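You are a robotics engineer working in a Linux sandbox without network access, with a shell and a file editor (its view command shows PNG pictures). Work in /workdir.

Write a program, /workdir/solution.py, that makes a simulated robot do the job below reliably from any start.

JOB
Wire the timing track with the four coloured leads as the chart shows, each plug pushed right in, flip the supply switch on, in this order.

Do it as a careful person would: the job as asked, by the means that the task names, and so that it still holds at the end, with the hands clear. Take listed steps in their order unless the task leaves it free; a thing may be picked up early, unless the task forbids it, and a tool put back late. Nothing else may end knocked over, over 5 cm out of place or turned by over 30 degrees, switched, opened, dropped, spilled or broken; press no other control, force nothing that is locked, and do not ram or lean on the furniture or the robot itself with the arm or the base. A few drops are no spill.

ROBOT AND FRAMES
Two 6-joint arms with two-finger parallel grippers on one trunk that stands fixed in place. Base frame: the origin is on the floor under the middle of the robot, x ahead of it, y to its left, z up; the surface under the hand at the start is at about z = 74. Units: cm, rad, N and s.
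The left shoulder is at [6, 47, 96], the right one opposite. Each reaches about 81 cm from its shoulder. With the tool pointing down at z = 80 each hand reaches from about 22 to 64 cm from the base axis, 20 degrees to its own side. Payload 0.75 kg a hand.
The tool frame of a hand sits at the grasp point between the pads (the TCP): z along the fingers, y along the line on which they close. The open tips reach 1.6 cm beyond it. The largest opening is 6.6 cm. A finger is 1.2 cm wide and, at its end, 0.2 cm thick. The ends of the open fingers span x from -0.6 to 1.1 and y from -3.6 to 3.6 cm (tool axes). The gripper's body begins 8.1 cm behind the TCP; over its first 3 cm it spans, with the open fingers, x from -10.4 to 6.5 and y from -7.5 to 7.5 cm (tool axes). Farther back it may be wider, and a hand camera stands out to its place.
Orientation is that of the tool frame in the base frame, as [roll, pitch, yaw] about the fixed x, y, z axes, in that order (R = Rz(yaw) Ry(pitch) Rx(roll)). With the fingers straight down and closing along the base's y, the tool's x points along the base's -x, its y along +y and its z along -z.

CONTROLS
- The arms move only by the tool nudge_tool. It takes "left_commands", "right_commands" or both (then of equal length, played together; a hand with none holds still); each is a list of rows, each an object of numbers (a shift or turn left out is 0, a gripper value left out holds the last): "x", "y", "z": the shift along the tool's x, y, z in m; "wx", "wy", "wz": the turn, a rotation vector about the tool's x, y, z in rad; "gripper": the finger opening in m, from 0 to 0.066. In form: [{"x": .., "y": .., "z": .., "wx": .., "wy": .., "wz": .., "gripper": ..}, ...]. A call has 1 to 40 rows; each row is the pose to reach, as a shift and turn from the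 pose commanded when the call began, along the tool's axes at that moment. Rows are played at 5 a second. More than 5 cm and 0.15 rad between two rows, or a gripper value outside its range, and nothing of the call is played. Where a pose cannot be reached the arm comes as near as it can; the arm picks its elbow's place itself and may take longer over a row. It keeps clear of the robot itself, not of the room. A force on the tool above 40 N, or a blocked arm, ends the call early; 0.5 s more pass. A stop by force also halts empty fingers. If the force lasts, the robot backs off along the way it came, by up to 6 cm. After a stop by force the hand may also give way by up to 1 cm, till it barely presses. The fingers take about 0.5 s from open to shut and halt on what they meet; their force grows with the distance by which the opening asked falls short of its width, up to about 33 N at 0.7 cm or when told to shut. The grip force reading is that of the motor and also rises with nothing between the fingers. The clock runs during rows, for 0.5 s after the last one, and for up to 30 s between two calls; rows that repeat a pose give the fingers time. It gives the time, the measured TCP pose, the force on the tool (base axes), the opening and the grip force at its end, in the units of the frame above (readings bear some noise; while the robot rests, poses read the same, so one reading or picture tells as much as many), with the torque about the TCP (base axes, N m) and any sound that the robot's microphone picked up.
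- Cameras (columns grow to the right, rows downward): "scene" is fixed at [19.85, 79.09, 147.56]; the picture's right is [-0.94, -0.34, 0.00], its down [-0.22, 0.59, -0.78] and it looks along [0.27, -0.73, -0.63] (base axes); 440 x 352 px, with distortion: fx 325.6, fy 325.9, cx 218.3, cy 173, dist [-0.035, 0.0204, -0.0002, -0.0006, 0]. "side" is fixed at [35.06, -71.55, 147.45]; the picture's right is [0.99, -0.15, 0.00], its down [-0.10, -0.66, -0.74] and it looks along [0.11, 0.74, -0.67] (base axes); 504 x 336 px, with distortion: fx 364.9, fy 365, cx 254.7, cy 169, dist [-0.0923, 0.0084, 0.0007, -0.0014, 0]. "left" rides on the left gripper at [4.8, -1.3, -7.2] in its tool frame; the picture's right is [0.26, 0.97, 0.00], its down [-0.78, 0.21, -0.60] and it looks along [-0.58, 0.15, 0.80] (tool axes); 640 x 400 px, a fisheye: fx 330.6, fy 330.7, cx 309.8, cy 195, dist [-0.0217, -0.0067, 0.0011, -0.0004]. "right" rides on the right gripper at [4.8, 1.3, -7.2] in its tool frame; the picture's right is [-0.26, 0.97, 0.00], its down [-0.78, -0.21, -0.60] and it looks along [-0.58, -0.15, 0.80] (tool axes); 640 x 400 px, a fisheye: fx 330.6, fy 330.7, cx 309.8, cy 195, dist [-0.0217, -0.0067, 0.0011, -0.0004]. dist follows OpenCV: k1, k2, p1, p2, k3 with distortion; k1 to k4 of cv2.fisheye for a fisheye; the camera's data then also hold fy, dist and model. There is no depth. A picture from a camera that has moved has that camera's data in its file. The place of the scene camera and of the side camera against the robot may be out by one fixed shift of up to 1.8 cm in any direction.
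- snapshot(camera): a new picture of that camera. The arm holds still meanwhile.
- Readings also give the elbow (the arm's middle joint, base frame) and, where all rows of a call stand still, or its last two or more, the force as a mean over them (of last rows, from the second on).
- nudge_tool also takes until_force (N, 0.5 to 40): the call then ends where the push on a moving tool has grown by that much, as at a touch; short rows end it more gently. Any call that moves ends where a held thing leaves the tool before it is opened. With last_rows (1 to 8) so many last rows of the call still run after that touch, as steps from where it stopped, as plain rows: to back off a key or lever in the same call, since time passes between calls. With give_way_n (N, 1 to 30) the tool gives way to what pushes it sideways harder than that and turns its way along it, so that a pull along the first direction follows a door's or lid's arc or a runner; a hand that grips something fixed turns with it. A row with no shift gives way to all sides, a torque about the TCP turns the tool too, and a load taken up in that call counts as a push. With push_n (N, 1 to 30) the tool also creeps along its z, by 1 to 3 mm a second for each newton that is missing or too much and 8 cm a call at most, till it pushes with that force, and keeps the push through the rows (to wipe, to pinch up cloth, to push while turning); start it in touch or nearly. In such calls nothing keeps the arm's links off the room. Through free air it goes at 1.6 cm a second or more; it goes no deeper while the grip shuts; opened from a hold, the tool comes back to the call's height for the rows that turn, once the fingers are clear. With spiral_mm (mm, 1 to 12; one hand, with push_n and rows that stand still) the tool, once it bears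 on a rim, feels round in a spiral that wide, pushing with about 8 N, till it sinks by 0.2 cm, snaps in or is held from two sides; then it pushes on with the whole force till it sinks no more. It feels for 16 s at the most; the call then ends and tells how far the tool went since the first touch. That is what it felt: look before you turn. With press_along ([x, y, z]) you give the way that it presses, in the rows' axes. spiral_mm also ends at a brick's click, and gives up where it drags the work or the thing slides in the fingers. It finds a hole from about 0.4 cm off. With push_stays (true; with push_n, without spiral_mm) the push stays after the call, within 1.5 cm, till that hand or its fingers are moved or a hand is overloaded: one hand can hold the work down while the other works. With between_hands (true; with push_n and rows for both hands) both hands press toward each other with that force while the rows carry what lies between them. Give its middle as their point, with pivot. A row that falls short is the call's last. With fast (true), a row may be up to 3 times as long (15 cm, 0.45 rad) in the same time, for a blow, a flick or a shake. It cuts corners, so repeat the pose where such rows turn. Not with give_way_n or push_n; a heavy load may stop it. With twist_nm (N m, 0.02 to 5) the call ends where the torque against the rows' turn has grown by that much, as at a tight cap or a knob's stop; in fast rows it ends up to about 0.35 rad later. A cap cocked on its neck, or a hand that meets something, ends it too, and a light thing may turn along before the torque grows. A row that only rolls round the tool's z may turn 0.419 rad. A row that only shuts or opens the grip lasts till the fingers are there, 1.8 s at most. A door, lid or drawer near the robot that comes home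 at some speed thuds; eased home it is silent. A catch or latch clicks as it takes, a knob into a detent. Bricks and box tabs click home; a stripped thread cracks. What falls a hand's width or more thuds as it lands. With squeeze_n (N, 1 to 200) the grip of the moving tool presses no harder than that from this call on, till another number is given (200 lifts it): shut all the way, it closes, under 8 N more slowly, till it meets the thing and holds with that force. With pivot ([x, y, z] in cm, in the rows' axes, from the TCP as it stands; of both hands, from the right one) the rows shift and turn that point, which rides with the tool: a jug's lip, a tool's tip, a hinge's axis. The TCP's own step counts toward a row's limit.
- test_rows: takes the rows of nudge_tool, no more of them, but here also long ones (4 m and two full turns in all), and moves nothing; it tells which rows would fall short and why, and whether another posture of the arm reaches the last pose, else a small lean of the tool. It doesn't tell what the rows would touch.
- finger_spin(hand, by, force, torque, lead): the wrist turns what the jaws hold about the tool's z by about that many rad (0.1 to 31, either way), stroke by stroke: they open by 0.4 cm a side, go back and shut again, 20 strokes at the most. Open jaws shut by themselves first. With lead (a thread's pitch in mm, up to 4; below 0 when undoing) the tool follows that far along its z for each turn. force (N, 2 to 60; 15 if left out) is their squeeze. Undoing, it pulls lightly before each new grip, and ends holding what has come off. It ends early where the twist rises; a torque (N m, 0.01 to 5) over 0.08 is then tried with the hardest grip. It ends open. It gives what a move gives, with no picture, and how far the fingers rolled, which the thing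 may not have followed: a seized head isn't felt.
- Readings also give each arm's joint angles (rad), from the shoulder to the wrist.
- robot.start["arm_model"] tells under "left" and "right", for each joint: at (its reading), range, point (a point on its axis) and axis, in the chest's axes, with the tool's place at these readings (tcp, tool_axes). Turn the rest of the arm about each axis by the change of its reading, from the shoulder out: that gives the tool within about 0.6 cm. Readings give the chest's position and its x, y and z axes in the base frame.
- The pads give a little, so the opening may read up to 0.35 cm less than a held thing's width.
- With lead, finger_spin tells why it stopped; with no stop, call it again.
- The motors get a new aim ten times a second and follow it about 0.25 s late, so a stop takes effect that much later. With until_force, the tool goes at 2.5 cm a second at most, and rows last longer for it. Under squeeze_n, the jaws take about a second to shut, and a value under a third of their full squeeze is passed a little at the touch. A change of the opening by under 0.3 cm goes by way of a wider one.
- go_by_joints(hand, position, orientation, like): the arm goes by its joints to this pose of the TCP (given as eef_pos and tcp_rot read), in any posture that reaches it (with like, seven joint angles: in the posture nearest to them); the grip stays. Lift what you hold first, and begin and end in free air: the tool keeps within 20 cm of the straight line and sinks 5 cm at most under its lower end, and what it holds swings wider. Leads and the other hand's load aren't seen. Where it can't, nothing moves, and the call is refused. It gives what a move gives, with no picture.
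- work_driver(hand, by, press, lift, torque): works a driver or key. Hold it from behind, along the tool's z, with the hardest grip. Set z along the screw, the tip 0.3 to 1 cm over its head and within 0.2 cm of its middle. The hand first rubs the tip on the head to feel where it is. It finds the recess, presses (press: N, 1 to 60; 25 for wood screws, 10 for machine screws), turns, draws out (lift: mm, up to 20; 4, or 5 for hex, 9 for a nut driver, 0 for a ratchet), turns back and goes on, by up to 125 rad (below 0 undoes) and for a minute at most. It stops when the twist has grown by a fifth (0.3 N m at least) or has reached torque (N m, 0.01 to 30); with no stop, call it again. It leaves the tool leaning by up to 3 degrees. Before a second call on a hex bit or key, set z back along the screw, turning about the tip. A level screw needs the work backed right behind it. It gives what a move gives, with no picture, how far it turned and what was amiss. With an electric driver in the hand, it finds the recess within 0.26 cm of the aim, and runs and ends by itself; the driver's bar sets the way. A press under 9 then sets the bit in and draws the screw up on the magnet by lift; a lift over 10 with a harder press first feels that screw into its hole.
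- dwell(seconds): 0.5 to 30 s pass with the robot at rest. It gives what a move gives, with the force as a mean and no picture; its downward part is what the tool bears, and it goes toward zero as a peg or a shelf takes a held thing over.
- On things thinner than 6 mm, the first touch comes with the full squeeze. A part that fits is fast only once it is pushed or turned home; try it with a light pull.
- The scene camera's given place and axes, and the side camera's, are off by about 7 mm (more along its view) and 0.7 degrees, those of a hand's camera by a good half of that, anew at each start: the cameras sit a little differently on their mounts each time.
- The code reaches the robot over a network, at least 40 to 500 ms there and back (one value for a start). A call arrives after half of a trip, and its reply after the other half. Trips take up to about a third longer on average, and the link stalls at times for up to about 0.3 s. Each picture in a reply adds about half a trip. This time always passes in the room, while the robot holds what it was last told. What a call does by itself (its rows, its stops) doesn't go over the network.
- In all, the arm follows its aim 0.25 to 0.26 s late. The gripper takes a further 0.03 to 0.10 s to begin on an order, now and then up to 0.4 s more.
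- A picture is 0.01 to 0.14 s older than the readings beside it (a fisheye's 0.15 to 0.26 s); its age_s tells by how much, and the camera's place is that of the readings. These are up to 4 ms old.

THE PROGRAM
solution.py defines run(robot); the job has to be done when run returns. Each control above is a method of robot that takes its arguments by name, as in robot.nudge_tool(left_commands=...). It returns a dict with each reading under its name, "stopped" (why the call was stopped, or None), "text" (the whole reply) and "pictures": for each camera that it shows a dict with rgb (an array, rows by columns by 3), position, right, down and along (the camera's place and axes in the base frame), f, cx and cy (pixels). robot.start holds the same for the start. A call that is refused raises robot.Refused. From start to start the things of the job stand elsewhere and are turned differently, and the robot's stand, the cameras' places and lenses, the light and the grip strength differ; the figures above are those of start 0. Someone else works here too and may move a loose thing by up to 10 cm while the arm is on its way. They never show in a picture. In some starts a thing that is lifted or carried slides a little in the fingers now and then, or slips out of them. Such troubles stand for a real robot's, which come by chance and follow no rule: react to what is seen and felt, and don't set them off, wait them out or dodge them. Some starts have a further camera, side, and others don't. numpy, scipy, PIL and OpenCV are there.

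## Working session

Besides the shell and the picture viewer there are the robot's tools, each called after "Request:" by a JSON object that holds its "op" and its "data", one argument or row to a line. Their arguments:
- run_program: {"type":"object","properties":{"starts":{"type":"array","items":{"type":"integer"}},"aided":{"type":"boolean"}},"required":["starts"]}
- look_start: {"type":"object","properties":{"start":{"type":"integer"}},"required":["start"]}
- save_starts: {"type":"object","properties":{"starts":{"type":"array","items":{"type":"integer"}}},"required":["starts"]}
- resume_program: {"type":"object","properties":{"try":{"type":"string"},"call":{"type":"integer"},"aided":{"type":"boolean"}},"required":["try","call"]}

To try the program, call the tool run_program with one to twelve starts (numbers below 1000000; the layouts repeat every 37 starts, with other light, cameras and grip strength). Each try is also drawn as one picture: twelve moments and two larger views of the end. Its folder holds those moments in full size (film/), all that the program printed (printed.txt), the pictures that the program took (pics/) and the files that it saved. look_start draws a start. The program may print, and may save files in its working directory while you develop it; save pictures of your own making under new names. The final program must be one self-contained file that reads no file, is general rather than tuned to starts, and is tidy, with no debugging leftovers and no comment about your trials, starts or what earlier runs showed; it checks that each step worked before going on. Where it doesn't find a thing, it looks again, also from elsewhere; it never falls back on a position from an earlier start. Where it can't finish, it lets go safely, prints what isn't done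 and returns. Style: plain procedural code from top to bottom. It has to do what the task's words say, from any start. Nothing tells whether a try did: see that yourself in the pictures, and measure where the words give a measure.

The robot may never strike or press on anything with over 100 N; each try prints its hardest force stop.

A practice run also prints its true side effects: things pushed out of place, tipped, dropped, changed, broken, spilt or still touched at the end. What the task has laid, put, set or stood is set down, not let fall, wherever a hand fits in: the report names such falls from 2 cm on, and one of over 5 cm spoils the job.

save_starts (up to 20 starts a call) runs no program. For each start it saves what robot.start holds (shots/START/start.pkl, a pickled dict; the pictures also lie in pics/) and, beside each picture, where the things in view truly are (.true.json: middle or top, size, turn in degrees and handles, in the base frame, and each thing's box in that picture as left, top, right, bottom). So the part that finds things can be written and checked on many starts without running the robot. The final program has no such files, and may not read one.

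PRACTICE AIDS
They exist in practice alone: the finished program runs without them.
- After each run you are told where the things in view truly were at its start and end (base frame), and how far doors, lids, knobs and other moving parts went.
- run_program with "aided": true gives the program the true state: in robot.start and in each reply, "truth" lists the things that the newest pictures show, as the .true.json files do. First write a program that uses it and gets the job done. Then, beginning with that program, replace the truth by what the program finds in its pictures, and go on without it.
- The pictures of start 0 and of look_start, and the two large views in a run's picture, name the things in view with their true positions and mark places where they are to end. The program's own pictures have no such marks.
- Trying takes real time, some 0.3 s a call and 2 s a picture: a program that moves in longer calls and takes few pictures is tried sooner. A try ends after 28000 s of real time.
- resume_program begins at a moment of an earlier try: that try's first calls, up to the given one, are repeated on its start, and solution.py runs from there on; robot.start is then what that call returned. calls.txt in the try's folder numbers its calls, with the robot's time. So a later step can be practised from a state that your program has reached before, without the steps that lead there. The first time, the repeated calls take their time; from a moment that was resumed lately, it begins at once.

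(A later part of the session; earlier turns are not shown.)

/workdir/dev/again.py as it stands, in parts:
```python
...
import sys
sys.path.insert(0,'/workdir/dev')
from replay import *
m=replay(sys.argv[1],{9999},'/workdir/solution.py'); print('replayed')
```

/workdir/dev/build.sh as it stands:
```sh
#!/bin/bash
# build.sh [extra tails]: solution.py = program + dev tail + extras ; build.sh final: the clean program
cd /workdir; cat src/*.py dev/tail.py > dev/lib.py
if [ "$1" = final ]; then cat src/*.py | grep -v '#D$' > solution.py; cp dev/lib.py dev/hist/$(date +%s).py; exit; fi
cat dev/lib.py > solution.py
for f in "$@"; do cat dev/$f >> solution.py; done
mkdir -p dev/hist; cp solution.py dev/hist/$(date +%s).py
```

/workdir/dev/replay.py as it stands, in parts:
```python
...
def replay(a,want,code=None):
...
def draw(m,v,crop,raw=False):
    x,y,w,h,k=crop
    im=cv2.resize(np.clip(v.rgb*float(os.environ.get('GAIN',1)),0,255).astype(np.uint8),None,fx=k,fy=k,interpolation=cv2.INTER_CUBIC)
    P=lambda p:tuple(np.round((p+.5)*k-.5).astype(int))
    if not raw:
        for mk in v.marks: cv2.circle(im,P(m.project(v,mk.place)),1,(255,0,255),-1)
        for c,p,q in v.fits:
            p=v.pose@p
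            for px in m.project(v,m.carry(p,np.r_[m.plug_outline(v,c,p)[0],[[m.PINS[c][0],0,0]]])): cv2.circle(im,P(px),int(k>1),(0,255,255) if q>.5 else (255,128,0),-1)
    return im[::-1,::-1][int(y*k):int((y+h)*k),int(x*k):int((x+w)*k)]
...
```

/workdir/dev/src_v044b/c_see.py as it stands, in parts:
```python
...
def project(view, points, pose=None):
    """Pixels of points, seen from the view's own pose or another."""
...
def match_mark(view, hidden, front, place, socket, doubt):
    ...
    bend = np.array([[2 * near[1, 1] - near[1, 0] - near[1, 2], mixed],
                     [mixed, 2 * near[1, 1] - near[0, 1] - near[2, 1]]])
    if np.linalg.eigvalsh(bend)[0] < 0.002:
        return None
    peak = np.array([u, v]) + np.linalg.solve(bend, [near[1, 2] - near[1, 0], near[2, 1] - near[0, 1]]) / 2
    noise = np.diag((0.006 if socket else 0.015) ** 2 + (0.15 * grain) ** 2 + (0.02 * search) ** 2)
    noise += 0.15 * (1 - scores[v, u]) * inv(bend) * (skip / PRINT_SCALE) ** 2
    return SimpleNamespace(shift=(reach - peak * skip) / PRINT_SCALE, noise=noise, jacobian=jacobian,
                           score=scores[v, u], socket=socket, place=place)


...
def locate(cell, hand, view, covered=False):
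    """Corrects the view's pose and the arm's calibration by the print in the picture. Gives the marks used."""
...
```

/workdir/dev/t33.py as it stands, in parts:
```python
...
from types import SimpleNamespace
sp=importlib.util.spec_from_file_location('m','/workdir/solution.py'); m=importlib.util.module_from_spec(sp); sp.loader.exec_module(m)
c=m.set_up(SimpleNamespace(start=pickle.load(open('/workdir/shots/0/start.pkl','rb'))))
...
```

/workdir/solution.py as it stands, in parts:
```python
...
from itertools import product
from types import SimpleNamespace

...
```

Request:
{"op": "run_program", "data": {
  "starts": [777,778,779,780,781,782,783,784,785,786,787,788]
}}

```text
start 777: the program ran to its end; ended at 532 s after 369 calls; force stops 0; side effects: none; picture: runs/046_start777/film.png
truly, at the start (base frame, cm): yellow lead middle [30.1, -3.3, 74.2]; yellow plug middle [29.0, 21.9, 74.6], turned 3.0 degrees; yellow plug middle [31.3, -28.5, 74.6], turned 3.0 degrees; black lead middle [34.3, 14.4, 74.2]; black plug middle [32.6, 39.4, 74.6], turned 4.0 degrees; black plug middle [36.1, -10.6, 74.6], turned 4.0 degrees; red lead middle [48.9, 1.6, 74.2]; red plug middle [48.8, 26.9, 74.6], turned 0.0 degrees; red plug middle [49.0, -23.6, 74.6], turned 0.0 degrees; green lead middle [43.0, 11.1, 74.2]; green plug middle [39.8, 36.2, 74.6], turned 7.0 degrees; green plug middle [46.2, -13.9, 74.6], turned 7.0 degrees; supply switch middle [59.1, -13.0, 81.5], turned to -12.0 degrees (shut -12.0, open 12.0)
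truly, at the end (base frame, cm): yellow lead middle [41.9, 16.8, 75.8]; yellow plug middle [55.2, 26.5, 78.0], turned -90.0 degrees; yellow plug middle [53.7, 5.6, 78.0], turned 89.0 degrees; black lead middle [40.7, -5.9, 76.0]; black plug middle [53.5, 0.9, 78.0], turned -92.0 degrees; black plug middle [53.5, -13.0, 78.0], turned 87.0 degrees; red lead middle [46.1, -9.0, 75.8]; red plug middle [53.7, 10.4, 78.0], turned -90.0 degrees; red plug middle [55.2, -27.5, 78.0], turned 90.0 degrees; green lead middle [42.0, 26.9, 75.7]; green plug middle [55.2, 38.0, 78.0], turned -90.0 degrees; green plug middle [53.6, 15.2, 78.0], turned 90.0 degrees; supply switch middle [58.9, -13.0, 81.5], turned to 12.0 degrees (shut -12.0, open 12.0); playmat middle [58.5, -43.3, 76.0], its own corners [[51.8, -34.4, 74.5], [50.1, -51.7, 74.5], [62.9, -49.3, 74.5], [63.8, -34.4, 74.5]], 27% lying open; mat tray middle [58.5, -43.5, 75.7], turned -90.0 degrees
truly, parts that move: supply switch turns from -12 (shut) to 12 (open) degrees: -12 at the start, -12 to 12 on the way, 12 at the end

start 778: the program ran to its end; ended at 590 s after 391 calls; force stops 0; side effects: none; picture: runs/046_start778/film.png
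truly, at the start (base frame, cm): yellow lead middle [26.1, -4.7, 74.2]; yellow plug middle [27.1, 20.5, 74.6], turned -2.0 degrees; yellow plug middle [25.1, -29.9, 74.6], turned -2.0 degrees; black lead middle [31.6, 13.7, 74.2]; black plug middle [34.4, 38.6, 74.6], turned -6.0 degrees; black plug middle [28.8, -11.2, 74.6], turned -6.0 degrees; red lead middle [36.6, -4.7, 74.2]; red plug middle [36.0, 20.5, 74.6], turned 1.0 degrees; red plug middle [37.2, -29.9, 74.6], turned 1.0 degrees; green lead middle [41.6, 12.4, 74.2]; green plug middle [40.8, 37.6, 74.6], turned 2.0 degrees; green plug middle [42.4, -12.9, 74.6], turned 2.0 degrees; supply switch middle [54.1, -13.0, 81.5], turned to -12.0 degrees (shut -12.0, open 12.0)
truly, at the end (base frame, cm): yellow lead middle [36.9, 17.0, 75.8]; yellow plug middle [50.2, 26.5, 78.0], turned -90.0 degrees; yellow plug middle [48.7, 5.6, 78.0], turned 89.0 degrees; black lead middle [35.7, -6.3, 75.9]; black plug middle [48.5, 0.8, 78.0], turned -91.0 degrees; black plug middle [48.5, -13.0, 78.0], turned 90.0 degrees; red lead middle [41.2, -8.9, 75.8]; red plug middle [48.7, 10.4, 78.0], turned -91.0 degrees; red plug middle [50.2, -27.5, 78.0], turned 90.0 degrees; green lead middle [37.2, 26.2, 75.7]; green plug middle [50.2, 38.0, 78.0], turned -89.0 degrees; green plug middle [48.7, 15.2, 78.0], turned -91.0 degrees; supply switch middle [53.9, -13.0, 81.5], turned to 12.0 degrees (shut -12.0, open 12.0); playmat middle [53.5, -43.3, 76.0], its own corners [[46.8, -34.4, 74.5], [45.1, -51.7, 74.5], [57.9, -49.3, 74.5], [58.8, -34.4, 74.5]], 27% lying open; mat tray middle [53.5, -43.5, 75.7], turned -90.0 degrees
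truly, parts that move: supply switch turns from -12 (shut) to 12 (open) degrees: -12 at the start, -12 to 12 on the way, 12 at the end

start 779: the program ran to its end; ended at 652 s after 356 calls; force stops 0; side effects: none; picture: runs/046_start779/film.png
truly, at the start (base frame, cm): yellow lead middle [21.4, 6.4, 74.2]; yellow plug middle [21.5, 31.6, 74.6], turned 0.0 degrees; yellow plug middle [21.3, -18.9, 74.6], turned 0.0 degrees; black lead middle [28.1, 15.3, 74.2]; black plug middle [27.8, 40.4, 74.6], turned 1.0 degrees; black plug middle [28.5, -9.7, 74.6], turned 1.0 degrees; red lead middle [34.5, -5.1, 74.2]; red plug middle [33.1, 20.1, 74.6], turned 3.0 degrees; red plug middle [35.9, -30.4, 74.6], turned 3.0 degrees; green lead middle [45.2, 7.5, 74.2]; green plug middle [46.1, 32.7, 74.6], turned -2.0 degrees; green plug middle [44.3, -17.7, 74.6], turned -2.0 degrees; supply switch middle [54.1, -13.0, 81.5], turned to -12.0 degrees (shut -12.0, open 12.0)
truly, at the end (base frame, cm): yellow lead middle [36.9, 16.8, 75.9]; yellow plug middle [50.2, 26.5, 78.0], turned -90.0 degrees; yellow plug middle [48.7, 5.6, 78.0], turned 89.0 degrees; black lead middle [35.7, -6.2, 76.0]; black plug middle [48.5, 0.9, 78.0], turned -94.0 degrees; black plug middle [48.5, -13.0, 78.0], turned 89.0 degrees; red lead middle [41.2, -8.9, 75.8]; red plug middle [48.7, 10.4, 78.0], turned -90.0 degrees; red plug middle [50.2, -27.5, 78.0], turned 89.0 degrees; green lead middle [37.1, 27.0, 75.8]; green plug middle [50.2, 38.0, 78.0], turned -90.0 degrees; green plug middle [48.7, 15.2, 78.0], turned 90.0 degrees; supply switch middle [53.9, -13.0, 81.5], turned to 12.0 degrees (shut -12.0, open 12.0); playmat middle [53.5, -43.3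, 76.0], its own corners [[46.8, -34.4, 74.5], [45.1, -51.7, 74.5], [57.9, -49.3, 74.5], [58.8, -34.4, 74.5]], 27% lying open; mat tray middle [53.5, -43.5, 75.7], turned -90.0 degrees
truly, parts that move: supply switch turns from -12 (shut) to 12 (open) degrees: -12 at the start, -12 to 12 on the way, 12 at the end

start 780: the program ran to its end; ended at 663 s after 462 calls; force stops 0; side effects: none; picture: runs/046_start780/film.png
truly, at the start (base frame, cm): yellow lead middle [24.3, -5.5, 74.2]; yellow plug middle [27.1, 19.6, 74.6], turned -13.0 degrees; yellow plug middle [22.1, -30.7, 74.6], turned -6.0 degrees; black lead middle [27.8, 4.4, 74.2]; black plug middle [28.3, 29.4, 74.6], turned -2.0 degrees; black plug middle [26.9, -20.6, 74.6], turned -2.0 degrees; red lead middle [40.4, -2.8, 74.4]; red plug middle [42.7, 22.3, 74.8], turned -48.0 degrees; red plug middle [38.7, -28.0, 74.6], turned -3.0 degrees; green lead middle [44.3, 6.0, 74.2]; green plug middle [39.2, 30.5, 74.6], turned 13.0 degrees; green plug middle [48.0, -18.8, 74.6], turned 10.0 degrees; supply switch middle [54.1, -13.0, 81.5], turned to -12.0 degrees (shut -12.0, open 12.0)
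truly, at the end (base frame, cm): yellow lead middle [37.5, 18.9, 75.9]; yellow plug middle [50.2, 26.5, 78.0], turned -90.0 degrees; yellow plug middle [48.7, 5.7, 78.0], turned 88.0 degrees; black lead middle [35.6, -6.0, 75.9]; black plug middle [48.5, 0.9, 78.0], turned -93.0 degrees; black plug middle [48.4, -13.0, 78.0], turned 92.0 degrees; red lead middle [41.1, -8.7, 75.7]; red plug middle [48.7, 10.4, 78.0], turned -91.0 degrees; red plug middle [50.2, -27.5, 78.0], turned 90.0 degrees; green lead middle [37.3, 25.2, 75.9]; green plug middle [50.2, 38.0, 78.0], turned -91.0 degrees; green plug middle [48.7, 15.2, 78.0], turned 89.0 degrees; supply switch middle [54.0, -13.0, 81.5], turned to 12.0 degrees (shut -12.0, open 12.0); playmat middle [53.5, -43.3, 76.0], its own corners [[46.8, -34.4, 74.5], [45.2, -51.7, 74.5], [57.9, -49.3, 74.5], [58.9, -34.4, 74.5]], 27% lying open; mat tray middle [53.5, -43.5, 75.7], turned -90.0 degrees
truly, parts that move: supply switch turns from -12 (shut) to 12 (open) degrees: -12 at the start, -12 to 12 on the way, 12 at the end

start 781: the program ran to its end; ended at 515 s after 358 calls; force stops 0; side effects: none; picture: runs/046_start781/film.png
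truly, at the start (base frame, cm): yellow lead middle [28.3, 4.9, 74.2]; yellow plug middle [30.8, 30.1, 74.6], turned -6.0 degrees; yellow plug middle [25.8, -20.2, 74.6], turned -6.0 degrees; black lead middle [34.9, 13.1, 74.2]; black plug middle [35.8, 38.1, 74.6], turned -2.0 degrees; black plug middle [33.9, -11.9, 74.6], turned -2.0 degrees; red lead middle [44.5, 11.1, 74.2]; red plug middle [48.4, 36.0, 74.6], turned -9.0 degrees; red plug middle [40.6, -13.9, 74.6], turned -9.0 degrees; green lead middle [49.2, 13.5, 74.2]; green plug middle [53.1, 38.4, 74.6], turned -9.0 degrees; green plug middle [45.3, -11.5, 74.6], turned -9.0 degrees; supply switch middle [59.1, -8.0, 81.5], turned to -12.0 degrees (shut -12.0, open 12.0)
truly, at the end (base frame, cm): yellow lead middle [41.9, 21.8, 75.8]; yellow plug middle [55.2, 31.5, 78.0], turned -91.0 degrees; yellow plug middle [53.7, 10.6, 78.0], turned 89.0 degrees; black lead middle [40.6, -1.4, 76.0]; black plug middle [53.5, 5.8, 78.1], turned -93.0 degrees; black plug middle [53.5, -8.1, 78.0], turned 89.0 degrees; red lead middle [46.1, -3.9, 75.8]; red plug middle [53.7, 15.4, 78.0], turned -91.0 degrees; red plug middle [55.2, -22.5, 78.0], turned 90.0 degrees; green lead middle [42.2, 32.0, 75.8]; green plug middle [55.2, 43.0, 78.0], turned -90.0 degrees; green plug middle [53.7, 20.2, 78.0], turned 89.0 degrees; supply switch middle [58.9, -8.0, 81.5], turned to 12.0 degrees (shut -12.0, open 12.0); playmat middle [58.5, -38.3, 76.0], its own corners [[51.8, -29.4, 74.5], [50.1, -46.7, 74.5], [62.9, -44.3, 74.5], [63.8, -29.4, 74.5]], 27% lying open; mat tray middle [58.5, -38.5, 75.7], turned -90.0 degrees
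truly, parts that move: supply switch turns from -12 (shut) to 12 (open) degrees: -12 at the start, -12 to 12 on the way, 12 at the end

start 782: the program ran to its end; ended at 578 s after 318 calls; force stops 0; side effects: none; picture: runs/046_start782/film.png
truly, at the start (base frame, cm): yellow lead middle [21.9, -5.8, 74.2]; yellow plug middle [24.1, 18.9, 74.6], turned -15.0 degrees; yellow plug middle [21.2, -30.7, 74.6], turned -7.0 degrees; black lead middle [27.5, 6.3, 74.2]; black plug middle [27.4, 31.0, 74.6], turned 0.0 degrees; black plug middle [25.9, -18.3, 74.6], turned -12.0 degrees; red lead middle [36.1, -1.8, 74.2]; red plug middle [36.2, 23.4, 74.6], turned 0.0 degrees; red plug middle [35.9, -27.1, 74.6], turned 0.0 degrees; green lead middle [42.7, 2.0, 74.2]; green plug middle [42.0, 27.2, 74.6], turned 2.0 degrees; green plug middle [43.5, -23.3, 74.6], turned 2.0 degrees; supply switch middle [54.1, -13.0, 81.5], turned to -12.0 degrees (shut -12.0, open 12.0)
truly, at the end (base frame, cm): yellow lead middle [36.9, 16.8, 75.8]; yellow plug middle [50.2, 26.5, 78.0], turned -90.0 degrees; yellow plug middle [48.7, 5.6, 78.0], turned 89.0 degrees; black lead middle [35.6, -6.3, 75.9]; black plug middle [48.5, 0.8, 78.0], turned -91.0 degrees; black plug middle [48.4, -13.0, 78.0], turned 89.0 degrees; red lead middle [41.2, -8.9, 75.8]; red plug middle [48.7, 10.4, 78.0], turned -90.0 degrees; red plug middle [50.2, -27.5, 78.0], turned 90.0 degrees; green lead middle [37.1, 26.9, 75.8]; green plug middle [50.2, 38.0, 78.0], turned -90.0 degrees; green plug middle [48.7, 15.2, 78.0], turned 89.0 degrees; supply switch middle [53.9, -13.0, 81.5], turned to 12.0 degrees (shut -12.0, open 12.0); playmat middle [53.5, -43.3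, 76.0], its own corners [[46.8, -34.4, 74.5], [45.1, -51.7, 74.5], [57.9, -49.3, 74.5], [58.8, -34.4, 74.5]], 27% lying open; mat tray middle [53.5, -43.5, 75.7], turned -90.0 degrees
truly, parts that move: supply switch turns from -12 (shut) to 12 (open) degrees: -12 at the start, -12 to 12 on the way, 12 at the end

start 783: the program ran to its end; ended at 760 s after 466 calls; force stops 0; side effects: none; picture: runs/046_start783/film.png
truly, at the start (base frame, cm): yellow lead middle [30.7, -14.8, 74.2]; yellow plug middle [27.0, 10.2, 74.6], turned 8.0 degrees; yellow plug middle [34.4, -39.8, 74.6], turned 8.0 degrees; black lead middle [34.6, 5.1, 74.2]; black plug middle [33.7, 30.1, 74.6], turned 2.0 degrees; black plug middle [35.5, -19.9, 74.6], turned 2.0 degrees; red lead middle [40.2, -3.6, 74.2]; red plug middle [44.9, 21.2, 74.6], turned -11.0 degrees; red plug middle [35.5, -28.5, 74.6], turned -11.0 degrees; green lead middle [47.2, -13.9, 74.2]; green plug middle [46.4, 11.4, 74.6], turned -2.0 degrees; green plug middle [49.7, -39.0, 74.6], turned 7.0 degrees; supply switch middle [54.1, -23.0, 81.5], turned to -12.0 degrees (shut -12.0, open 12.0); playmat middle [53.5, -53.3, 76.0], its own corners [[46.8, -44.4, 74.5], [45.1, -61.7, 74.5], [57.9, -59.3, 74.5], [58.8, -44.4, 74.5]], 27% lying open; mat tray middle [53.5, -53.5, 75.7], turned -90.0 degrees
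truly, at the end (base frame, cm): yellow lead middle [36.9, 6.5, 75.8]; yellow plug middle [50.2, 16.5, 78.0], turned -90.0 degrees; yellow plug middle [48.7, -4.4, 78.0], turned 90.0 degrees; black lead middle [35.6, -16.1, 75.9]; black plug middle [48.5, -9.2, 78.0], turned -89.0 degrees; black plug middle [48.4, -23.0, 78.1], turned 87.0 degrees; red lead middle [41.1, -18.9, 75.7]; red plug middle [48.7, 0.3, 78.0], turned -89.0 degrees; red plug middle [50.2, -37.5, 78.0], turned 90.0 degrees; green lead middle [37.3, 16.0, 75.6]; green plug middle [50.2, 28.0, 78.0], turned -89.0 degrees; green plug middle [48.7, 5.2, 78.0], turned -95.0 degrees; supply switch middle [53.9, -23.0, 81.5], turned to 12.0 degrees (shut -12.0, open 12.0); playmat middle [53.5, -53.3, 76.0], its own corners [[46.8, -44.4, 74.5], [45.1, -61.7, 74.5], [57.9, -59.3, 74.5], [58.8, -44.4, 74.5]], 27% lying open; mat tray middle [53.5, -53.5, 75.7], turned -90.0 degrees
truly, parts that move: supply switch turns from -12 (shut) to 12 (open) degrees: -12 at the start, -12 to 12 on the way, 12 at the end

start 784: the program ran to its end; ended at 696 s after 449 calls; force stops 0; side effects: none; picture: runs/046_start784/film.png
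truly, at the start (base frame, cm): yellow lead middle [29.6, 15.0, 74.3]; yellow plug middle [34.0, 39.9, 74.6], turned -12.0 degrees; yellow plug middle [24.4, -9.7, 74.6], turned -22.0 degrees; black lead middle [25.6, -1.1, 74.2]; black plug middle [22.4, 23.3, 74.6], turned 2.0 degrees; black plug middle [28.9, -25.5, 74.6], turned 2.0 degrees; red lead middle [40.0, -2.1, 74.2]; red plug middle [44.4, 22.7, 74.6], turned -9.0 degrees; red plug middle [35.7, -27.0, 74.6], turned -10.0 degrees; green lead middle [38.7, 5.6, 74.9]; green plug middle [34.3, 30.4, 74.6], turned 10.0 degrees; green plug middle [43.8, -19.1, 74.6], turned -166.0 degrees; supply switch middle [54.1, -13.0, 81.5], turned to -12.0 degrees (shut -12.0, open 12.0)
truly, at the end (base frame, cm): yellow lead middle [37.1, 17.4, 76.0]; yellow plug middle [50.2, 26.5, 78.0], turned -90.0 degrees; yellow plug middle [48.7, 5.6, 78.0], turned -89.0 degrees; black lead middle [35.7, -6.4, 75.9]; black plug middle [48.5, 0.9, 78.0], turned -91.0 degrees; black plug middle [48.5, -13.0, 78.1], turned 88.0 degrees; red lead middle [41.1, -8.9, 75.7]; red plug middle [48.7, 10.4, 78.0], turned -90.0 degrees; red plug middle [50.2, -27.5, 78.0], turned 90.0 degrees; green lead middle [37.1, 26.8, 75.6]; green plug middle [50.1, 38.0, 78.0], turned -89.0 degrees; green plug middle [48.7, 15.2, 78.0], turned 93.0 degrees; supply switch middle [53.9, -13.0, 81.5], turned to 12.0 degrees (shut -12.0, open 12.0); playmat middle [53.5, -43.3, 76.0], its own corners [[46.8, -34.4, 74.5], [45.1, -51.7, 74.5], [57.9, -49.3, 74.5], [58.8, -34.4, 74.5]], 27% lying open; mat tray middle [53.5, -43.5, 75.7], turned -90.0 degrees
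truly, parts that move: supply switch turns from -12 (shut) to 12 (open) degrees: -12 at the start, -12 to 12 on the way, 12 at the end

start 785: the program ran to its end; ended at 607 s after 337 calls; force stops 0; side effects: none; picture: runs/046_start785/film.png
truly, at the start (base frame, cm): yellow lead middle [21.6, -1.7, 74.2]; yellow plug middle [21.7, 23.5, 74.6], turned 0.0 degrees; yellow plug middle [21.5, -27.0, 74.6], turned 0.0 degrees; black lead middle [26.7, -3.4, 74.2]; black plug middle [27.1, 21.6, 74.6], turned -1.0 degrees; black plug middle [26.3, -28.5, 74.6], turned -1.0 degrees; red lead middle [45.5, -8.8, 74.2]; red plug middle [45.2, 16.4, 74.6], turned 1.0 degrees; red plug middle [45.7, -34.1, 74.6], turned 1.0 degrees; green lead middle [35.7, 3.9, 74.2]; green plug middle [32.6, 29.0, 74.6], turned 7.0 degrees; green plug middle [38.9, -21.1, 74.6], turned 7.0 degrees; supply switch middle [54.1, -18.0, 81.5], turned to -12.0 degrees (shut -12.0, open 12.0)
truly, at the end (base frame, cm): yellow lead middle [36.9, 11.7, 75.8]; yellow plug middle [50.2, 21.5, 78.0], turned -90.0 degrees; yellow plug middle [48.7, 0.6, 78.0], turned -90.0 degrees; black lead middle [35.6, -11.3, 76.1]; black plug middle [48.5, -4.1, 78.1], turned -94.0 degrees; black plug middle [48.5, -18.0, 78.0], turned 88.0 degrees; red lead middle [41.2, -14.0, 75.7]; red plug middle [48.7, 5.4, 78.0], turned -91.0 degrees; red plug middle [50.2, -32.5, 78.0], turned 90.0 degrees; green lead middle [37.1, 22.0, 75.8]; green plug middle [50.2, 33.0, 78.0], turned -90.0 degrees; green plug middle [48.7, 10.2, 78.0], turned 90.0 degrees; supply switch middle [53.9, -18.0, 81.5], turned to 12.0 degrees (shut -12.0, open 12.0); playmat middle [53.5,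 -48.3, 76.0], its own corners [[46.8, -39.4, 74.5], [45.1, -56.7, 74.5], [57.9, -54.3, 74.5], [58.8, -39.4, 74.5]], 27% lying open; mat tray middle [53.5, -48.5, 75.7], turned -90.0 degrees
truly, parts that move: supply switch turns from -12 (shut) to 12 (open) degrees: -12 at the start, -12 to 12 on the way, 12 at the end

start 786: the program ran to its end; ended at 547 s after 369 calls; force stops 0; side effects: none; picture: runs/046_start786/film.png
truly, at the start (base frame, cm): yellow lead middle [29.2, -0.2, 74.2]; yellow plug middle [27.9, 25.1, 74.6], turned 3.0 degrees; yellow plug middle [30.6, -25.4, 74.6], turned 3.0 degrees; black lead middle [32.2, 11.5, 74.2]; black plug middle [28.2, 36.2, 74.6], turned 9.0 degrees; black plug middle [36.2, -13.2, 74.6], turned 9.0 degrees; red lead middle [41.3, -1.1, 74.2]; red plug middle [39.9, 24.1, 74.6], turned 3.0 degrees; red plug middle [42.6, -26.3, 74.6], turned 3.0 degrees; green lead middle [51.3, 12.1, 74.2]; green plug middle [54.0, 37.2, 74.6], turned -6.0 degrees; green plug middle [48.6, -13.0, 74.6], turned -6.0 degrees; supply switch middle [59.1, -13.0, 81.5], turned to -12.0 degrees (shut -12.0, open 12.0)
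truly, at the end (base frame, cm): yellow lead middle [41.9, 16.7, 75.8]; yellow plug middle [55.2, 26.5, 78.0], turned -90.0 degrees; yellow plug middle [53.7, 5.6, 78.0], turned 89.0 degrees; black lead middle [40.7, -6.2, 76.0]; black plug middle [53.5, 0.9, 78.1], turned -93.0 degrees; black plug middle [53.5, -13.0, 78.0], turned 88.0 degrees; red lead middle [46.1, -9.0, 75.8]; red plug middle [53.7, 10.4, 78.0], turned -90.0 degrees; red plug middle [55.2, -27.5, 78.0], turned 90.0 degrees; green lead middle [42.1, 26.8, 75.7]; green plug middle [55.1, 38.0, 78.0], turned 89.0 degrees; green plug middle [53.7, 15.2, 78.0], turned 90.0 degrees; supply switch middle [58.9, -13.0, 81.5], turned to 12.0 degrees (shut -12.0, open 12.0); playmat middle [58.5, -43.3, 76.0], its own corners [[51.8, -34.4, 74.5], [50.1, -51.7, 74.5], [62.9, -49.3, 74.5], [63.8, -34.4, 74.5]], 27% lying open; mat tray middle [58.5, -43.5, 75.7], turned -90.0 degrees
truly, parts that move: supply switch turns from -12 (shut) to 12 (open) degrees: -12 at the start, -12 to 12 on the way, 12 at the end

start 787: the program ran to its end; ended at 605 s after 392 calls; force stops 0; side effects: none; picture: runs/046_start787/film.png
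truly, at the start (base frame, cm): yellow lead middle [29.0, 4.7, 74.2]; yellow plug middle [28.6, 29.9, 74.6], turned 1.0 degrees; yellow plug middle [29.5, -20.5, 74.6], turned 1.0 degrees; black lead middle [36.4, 14.5, 74.3]; black plug middle [30.9, 38.9, 74.6], turned 11.0 degrees; black plug middle [41.1, -10.1, 74.6], turned 12.0 degrees; red lead middle [36.8, 2.9, 74.2]; red plug middle [39.7, 28.0, 74.6], turned -6.0 degrees; red plug middle [33.9, -22.2, 74.6], turned -7.0 degrees; green lead middle [49.2, 13.0, 74.2]; green plug middle [53.0, 38.0, 74.6], turned -9.0 degrees; green plug middle [45.4, -11.9, 74.6], turned -9.0 degrees; supply switch middle [59.1, -13.0, 81.5], turned to -12.0 degrees (shut -12.0, open 12.0)
truly, at the end (base frame, cm): yellow lead middle [41.9, 16.7, 75.8]; yellow plug middle [55.2, 26.5, 78.0], turned -90.0 degrees; yellow plug middle [53.7, 5.7, 78.0], turned 90.0 degrees; black lead middle [40.7, -6.9, 76.1]; black plug middle [53.5, 0.8, 78.0], turned 90.0 degrees; black plug middle [53.5, -13.0, 78.0], turned -92.0 degrees; red lead middle [46.3, -9.1, 75.6]; red plug middle [53.7, 10.4, 78.0], turned -91.0 degrees; red plug middle [55.2, -27.5, 78.0], turned 90.0 degrees; green lead middle [42.1, 26.9, 75.8]; green plug middle [55.2, 38.0, 78.0], turned -90.0 degrees; green plug middle [53.7, 15.2, 78.0], turned 89.0 degrees; supply switch middle [59.0, -13.0, 81.5], turned to 12.0 degrees (shut -12.0, open 12.0); playmat middle [58.5, -43.3, 76.0], its own corners [[51.8, -34.4, 74.5], [50.2, -51.7, 74.5], [62.9, -49.3, 74.5], [63.9, -34.4, 74.5]], 27% lying open; mat tray middle [58.5, -43.5, 75.7], turned -90.0 degrees
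truly, parts that move: supply switch turns from -12 (shut) to 12 (open) degrees: -12 at the start, -12 to 12 on the way, 12 at the end

start 788: the program ran to its end; ended at 592 s after 352 calls; force stops 0; side effects: none; picture: runs/046_start788/film.png
truly, at the start (base frame, cm): yellow lead middle [24.0, -9.7, 74.3]; yellow plug middle [27.0, 15.0, 74.6], turned -2.0 degrees; yellow plug middle [23.6, -34.7, 74.6], turned 0.0 degrees; black lead middle [25.8, -5.8, 74.2]; black plug middle [22.2, 18.8, 74.6], turned 5.0 degrees; black plug middle [29.2, -30.4, 74.6], turned 6.0 degrees; red lead middle [34.4, -14.6, 74.2]; red plug middle [33.6, 10.6, 74.6], turned 2.0 degrees; red plug middle [35.2, -39.8, 74.6], turned 2.0 degrees; green lead middle [42.0, -9.6, 74.2]; green plug middle [42.0, 15.7, 74.6], turned 0.0 degrees; green plug middle [42.1, -34.8, 74.6], turned 0.0 degrees; supply switch middle [54.1, -23.0, 81.5], turned to -12.0 degrees (shut -12.0, open 12.0); playmat middle [53.5, -53.3, 76.0], its own corners [[46.8, -44.4, 74.5], [45.1, -61.7, 74.5], [57.9, -59.3, 74.5], [58.8, -44.4, 74.5]], 27% lying open; mat tray middle [53.5, -53.5, 75.7], turned -90.0 degrees
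truly, at the end (base frame, cm): yellow lead middle [36.9, 6.3, 75.8]; yellow plug middle [50.2, 16.5, 78.0], turned -90.0 degrees; yellow plug middle [48.7, -4.4, 78.0], turned 93.0 degrees; black lead middle [36.3, -13.1, 75.7]; black plug middle [48.5, -9.2, 77.9], turned -89.0 degrees; black plug middle [48.5, -22.9, 78.0], turned 89.0 degrees; red lead middle [41.1, -19.0, 75.7]; red plug middle [48.7, 0.4, 78.0], turned -85.0 degrees; red plug middle [50.2, -37.5, 78.0], turned 89.0 degrees; green lead middle [37.1, 17.1, 75.7]; green plug middle [50.2, 28.0, 78.0], turned -90.0 degrees; green plug middle [48.7, 5.2, 78.0], turned -98.0 degrees; supply switch middle [53.9, -23.0, 81.5], turned to 12.0 degrees (shut -12.0, open 12.0); playmat middle [53.5, -53.3, 76.0], its own corners [[46.8, -44.4, 74.5], [45.1, -61.7, 74.5], [57.9, -59.3, 74.5], [58.8, -44.4, 74.5]], 27% lying open; mat tray middle [53.5, -53.5, 75.7], turned -90.0 degrees
truly, parts that move: supply switch turns from -12 (shut) to 12 (open) degrees: -12 at the start, -12 to 12 on the way, 12 at the end
```

```bash
cd /workdir; dev/ss 046 | cut -c1-260; for n in 780 782 783; do grep ' gap DC OUT' runs/046_start$n/trace.txt | cut -c1-60| tr '\n' ';'; echo; done
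```

```text
== 046_start777 29:FINISH.r 59:START.l 95:2.l 133:1/pull.l 159:1.l 191:DC OUT.r 225:DC IN.l 259:SPLIT.l 292:3/pull.l 314:3.l 369 END real 662 cpu 41 sim 531.90
== 046_start778 29:START.l 64:FINISH.r 94:1.l 125:2/pull.l 147:2.l 182:DC OUT.r 212:DC IN/pull.l 234:DC IN.l 269:SPLIT.l 316:3/pull.l 340:3.l 391 END real 707 cpu 49 sim 590.00
== 046_start779 31:START.l 66:FINISH.r 99:1.l 133:2.l 168:DC OUT.r 200:DC IN.l 235:SPLIT.l 271:3/lay.r 298:3.l 356 END real 689 cpu 42 sim 651.70
== 046_start780 27:START.l 59:FINISH.r 92:1/pull.l 115:1/pull.l 138:1/pull.l 161:2/pull.l 184:1.l 216:DC OUT.r 250:2/pull.l 276:2.l 310:DC IN.l 345:SPLIT.l 381:3/pull.l 405:3.l 462 END real 785 cpu 49 sim 663.00
== 046_start781 31:START.l 66:FINISH.r 100:1/pull.l 124:1.l 156:2/pull.l 179:2.l 212:DC OUT.r 243:DC IN.l 278:SPLIT.l 309:3.l 358 END real 636 cpu 39 sim 514.80
== 046_start782 25:START.l 57:FINISH.r 88:1.l 121:2/pull.l 142:2.l 173:DC OUT.r 204:DC IN.l 236:SPLIT.l 270:3.l 318 END real 655 cpu 38 sim 577.80
== 046_start783 27:START.l 61:FINISH.r 94:1.r 
    113 RESULT 1 right [-0.5 0. 0.05] [0.52 0. -0.09] [1.55 0.26 -0.38] True
 130:2/pull.r 158:2.r 193:DC OUT/pull.r 219:DC OUT/pull.r 240:DC OUT/pull.r 264:DC IN.r 
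    280 RESULT DC IN right [-0.29 0.04 -0.04] [0.58 -0.03 -0.1] [1.18 0. -0.26] True
 296:SPLIT.l 334:DC OUT.r 364:3/pull.r 391:3/pull.l 415:3.r 466 END real 799 cpu 49 sim 759.90
== 046_start784 33:FINISH.r 66:START/pull.l 89:START.l 123:2.l 158:1/pull.l 181:1.l 215:SPLIT/pull.l 241:SPLIT/pull.l 266:SPLIT.l 307:3/pull.l 330:3.l 366:DC OUT.r 401:DC IN.l 449 END real 791 cpu 52 sim 696.10
== 046_start785 29:FINISH.r 61:START.l 94:2.l 129:1/pull.l 152:1.l 186:DC OUT.r 220:DC IN.l 254:SPLIT.l 287:3.r 337 END real 686 cpu 39 sim 607.30
== 046_start786 29:START.l 63:FINISH.r 94:1.l 141:2.l 171:DC OUT.r 204:DC IN/pull.l 227:DC IN.l 262:SPLIT.l 295:3/pull.l 317:3.l 369 END real 674 cpu 41 sim 546.80
== 046_start787 27:START.l 60:FINISH.r 93:1.l 126:2/pull.r 147:2/pull.r 
    150 SETBACK the lead doesn't lie as it did
 163:2/pull.r 185:DC OUT.r 218:2.l 252:DC IN/pull.l 277:DC IN.l 308:SPLIT.l 343:3.l 392 END real 708 cpu 44 sim 605.00
== 046_start788 25:START.l 56:FINISH.r 89:1.r 
    106 RESULT 1 right [-0.35 0.01 -0.08] [0.61 -0.01 -0.09] [1.48 0.17 -0.29] True
 121:2.r 152:DC OUT.r 185:DC IN.l 
    202 RESULT DC IN left [-0.38 -0.04 0.01] [0.02 -0.04 -0.01] [0.02 -0.01 0.] False
 225:SPLIT.l 256:3/pull.l 277:3/pull.l 299:3.r 
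    320 RESULT 3 right [0.02 0. -0.08] [0.77 -0.05 -0.09] [1.44 0.05 -0.29] True
 352 END real 715 cpu 45 sim 591.90
238 gap DC OUT 0.00 0.89 0.98;450 gap DC OUT 0.02 0.93 0.97;
194 gap DC OUT -0.02 0.92 0.99;307 gap DC OUT 0.03 0.94 0.98;
354 gap DC OUT -0.09 0.91 1.00;455 gap DC OUT -0.05 0.90 0.99;
```

```bash
cd /workdir; dev/build.sh final; grep -n 'say(\|trace_\|sys\.\|#D\|DEV\|pickle\|open(\|print(\|truth' solution.py; awk 'length>120' solution.py | wc -l; wc -l solution.py; python3 -m pyflakes solution.py 2>&1 | head; python3 - <<'E'
import ast,re,collections
s=open('/workdir/solution.py').read(); t=ast.parse(s)
st=collections.Counter(); ld=collections.Counter()
for n in ast.walk(t):
    if isinstance(n,ast.Attribute): (st if isinstance(n.ctx,ast.Store) else ld)[n.attr]+=1
    if isinstance(n,ast.Call) and getattr(n.func,'id','')=='SimpleNamespace':
        for k in n.keywords: st[k.arg]+=1
print('attributes never read:',[a for a in st if not ld[a]])
for f in t.body:
    if isinstance(f,ast.FunctionDef):
        S={n.id for n in ast.walk(f) if isinstance(n,ast.Name) and isinstance(n.ctx,ast.Store)}|{n.arg for n in ast.walk(f) if isinstance(n,ast.arg)}
        L={n.id for n in ast.walk(f) if isinstance(n,ast.Name) and isinstance(n.ctx,ast.Load)}
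        if S-L-{'_'}: print(f.name,S-L-{'_'})
print('blank runs',len(re.findall(r'\n\n\n\n',s)), repr(s[-40:]))
E
grep -n '\.marks\|\.force' solution.py; grep -n -i 'start \|trial\|earlier\| run ' solution.py | grep '#\|"""' | cut -c1-150
```

```text
1127:def trace_from(cell, plug):
1672:    spots, crossings = trace_from(cell, plug)
1714:                    + 0.8 * (colour != cell.on_top and hooks(*trace_from(cell, plug), 0, way)))
1807:        print(f"Stopped, as {reason}. Not done: {', '.join(missing + ['switch the supply on'])}.")
0
1810 solution.py
python3.13: No module named pyflakes
attributes never read: ['place', 'force']
blank runs 0 's(GiveUp):\n            park(cell, hand)\n'
256:        hand.force = np.array(reply[hand.name + "_contact_force"])
788:                   for front in cell.fronts for place, socket in front.marks]
1049:    view.marks = locate(cell, hand, view, seated_shadow(cell, view))
449:    """Which way the command must run ahead of the fingertips for them to bear straight on the boxes."""
1435:    """Brings the pin's tip just before the socket, this far aside. Each run starts from behind, for like friction."""
```

```bash
cd /workdir/src; python3 - <<'E'
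import sys; sys.path.insert(0,'/workdir/dev'); from ed import *
sub('b_arm.py','hand.name + "_contact_force"])\n','hand.name + "_contact_force"])  #D\n')
sub('c_see.py',', socket=socket, place=place)',', socket=socket)')
sub('e_look.py','view.marks = locate(','locate(')
sub('f_work.py',"Each run starts from behind, for like friction.","It always comes from behind, for like friction.")
sub('../dev/replay.py',"        for mk in v.marks: cv2.circle(im,P(m.project(v,mk.place)),1,(255,0,255),-1)\n","")
E
cd ..; dev/build.sh; python3 dev/names.py; python3 dev/again.py 046_start787 | tail -2; dev/build.sh final; awk 'length>120' solution.py | wc -l; (cd dev; python3 dry.py | cut -c1-120); cp -r src dev/src_v047; cp solution.py dev/final_v047.py; sed -n '/reading the chart/,/picking up and/p' solution.py; tail -16 solution.py
```

```text
unused []
replayed
0
Stopped, as the boxes aren't to be seen. Not done: plug a lead into START, plug a lead into SPLIT, plug a lead into 1, p
# ---------------------------------------------------------------- reading the chart

# About where the chart stands behind the track, leaning back: x runs to the right on it, and y up.
CHART_PLANE = rigid([22, 0, 0], turn([0, 0.52, 0]) @ [[0, 0, -1], [-1, 0, 0], [0, 1, 0]])
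CHART_STEP = 0.1  # cm between the points at which it's read
LABEL_WIDTH = 11.2
# From where the right hand looks at it: x, y and z of the fingertips, and the way it faces.
CHART_VIEWS = [(-17, -1, 30, 0.35), (-17, -3, 31, 0.6), (-16, -3, 32, 0.15), (-20, 5, 28, 0.3), (-14, -8, 34, 0.55)]


@lru_cache(maxsize=None)
def draw_label(text, tall):
    """A label of the chart, with capitals this high."""
    fine, size = 4 / CHART_STEP, np.array([9.8, 3.4])
    paper = np.full(np.round(size[::-1] * fine).astype(int), 255, np.uint8)
    lines = [np.round(((stroke - [0, 0.5]) * [tall, -tall] + size / 2) * fine).astype(np.int32)
             for strokes in lay_out(text) for stroke in strokes]
    cv2.polylines(paper, lines, False, 0, round(0.18 * tall * fine))
    return cv2.GaussianBlur(paper.astype(np.float32), (0, 0), 0.16 * fine)[::4, ::4].copy()


def read_label(view, label):
    """The socket that the chart names on a label with this pose, or None."""
    y, x = np.mgrid[2.5:-2.5:-CHART_STEP, -6.2:6.2:CHART_STEP]
    patch = sample(view.grey, project(view, carry(label, np.dstack([x, y, 0 * x]))))
    scores = {name: max(cv2.matchTemplate(patch, draw_label(name, tall), cv2.TM_CCOEFF_NORMED).max()
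                        for tall in np.geomspace(1.5, 3.0, 20)) for name in SOCKETS}
    second, best = sorted(scores, key=scores.get)[-2:]
    return best if scores[best] > max(0.8, scores[second] + 0.04) else None


def read_line(view, colour):
    """The sockets that can be read at the ends of the chart's line of this colour."""
    y, x = np.mgrid[0:38:CHART_STEP, -45:20:CHART_STEP]
    places = np.dstack([x, y, 0 * x])
    pieces, _ = ndimage.label(sample(view.colours[colour], project(view, carry(CHART_PLANE, places))) > 0.5)
    names = []
    for number, window in enumerate(ndimage.find_objects(pieces), 1):
        x, y, _ = places[window][pieces[window] == number].T
        if np.ptp(x) > 6:
            slope, height = np.polyfit(x, y, 1)
            if np.std(y - slope * x) < 0.7:
                names += [read_label(view, CHART_PLANE @ rigid([end, height + slope * end, 0], [0, 0, slope]))
                          for end in (x.min() - LABEL_WIDTH / 2, x.max() + LABEL_WIDTH / 2)]
    return set(names) - {None}


def read_chart(cell):
    """For each lead its socket on the timer and its other one. The black lead gets the two that are left over."""
    hand, colours = cell.hands[1], dict.fromkeys(SOCKETS, "black")
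    make_room(cell, hand)
    for *tip, yaw in CHART_VIEWS * 2:
        with suppress(GiveUp):
            travel(cell, hand, tool_pose(np.array(tip), yaw, 0.1), WIDE)
        view = look_at_boxes(cell, hand)
        colours.update({socket: colour for colour in TINTS for socket in read_line(view, colour)})
        inner = {colour: socket for socket, colour in colours.items() if SOCKETS[socket][0] == "timer"}
        outer = {colour: socket for socket, colour in colours.items() if SOCKETS[socket][0] != "timer"}
        if len(inner) == len(outer) == len(COLOURS):
            park(cell, hand)
            return {colour: (inner[colour], outer[colour]) for colour in COLOURS}
    raise GiveUp("the chart can't be read")


# ---------------------------------------------------------------- picking up and laying down
    raise GiveUp("the supply's lamp doesn't light")


def run(robot):
    cell = set_up(robot)
    try:
        get_bearings(cell)
        cell.chart = read_chart(cell)
        wire(cell)
        switch_on(cell)
    except GiveUp as reason:
        missing = [f"plug a lead into {socket}" for socket in SOCKETS if socket not in cell.seated]
        print(f"Stopped, as {reason}. Not done: {', '.join(missing + ['switch the supply on'])}.")
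    for hand in lower_first(cell):
        with suppress(GiveUp):
            park(cell, hand)
```

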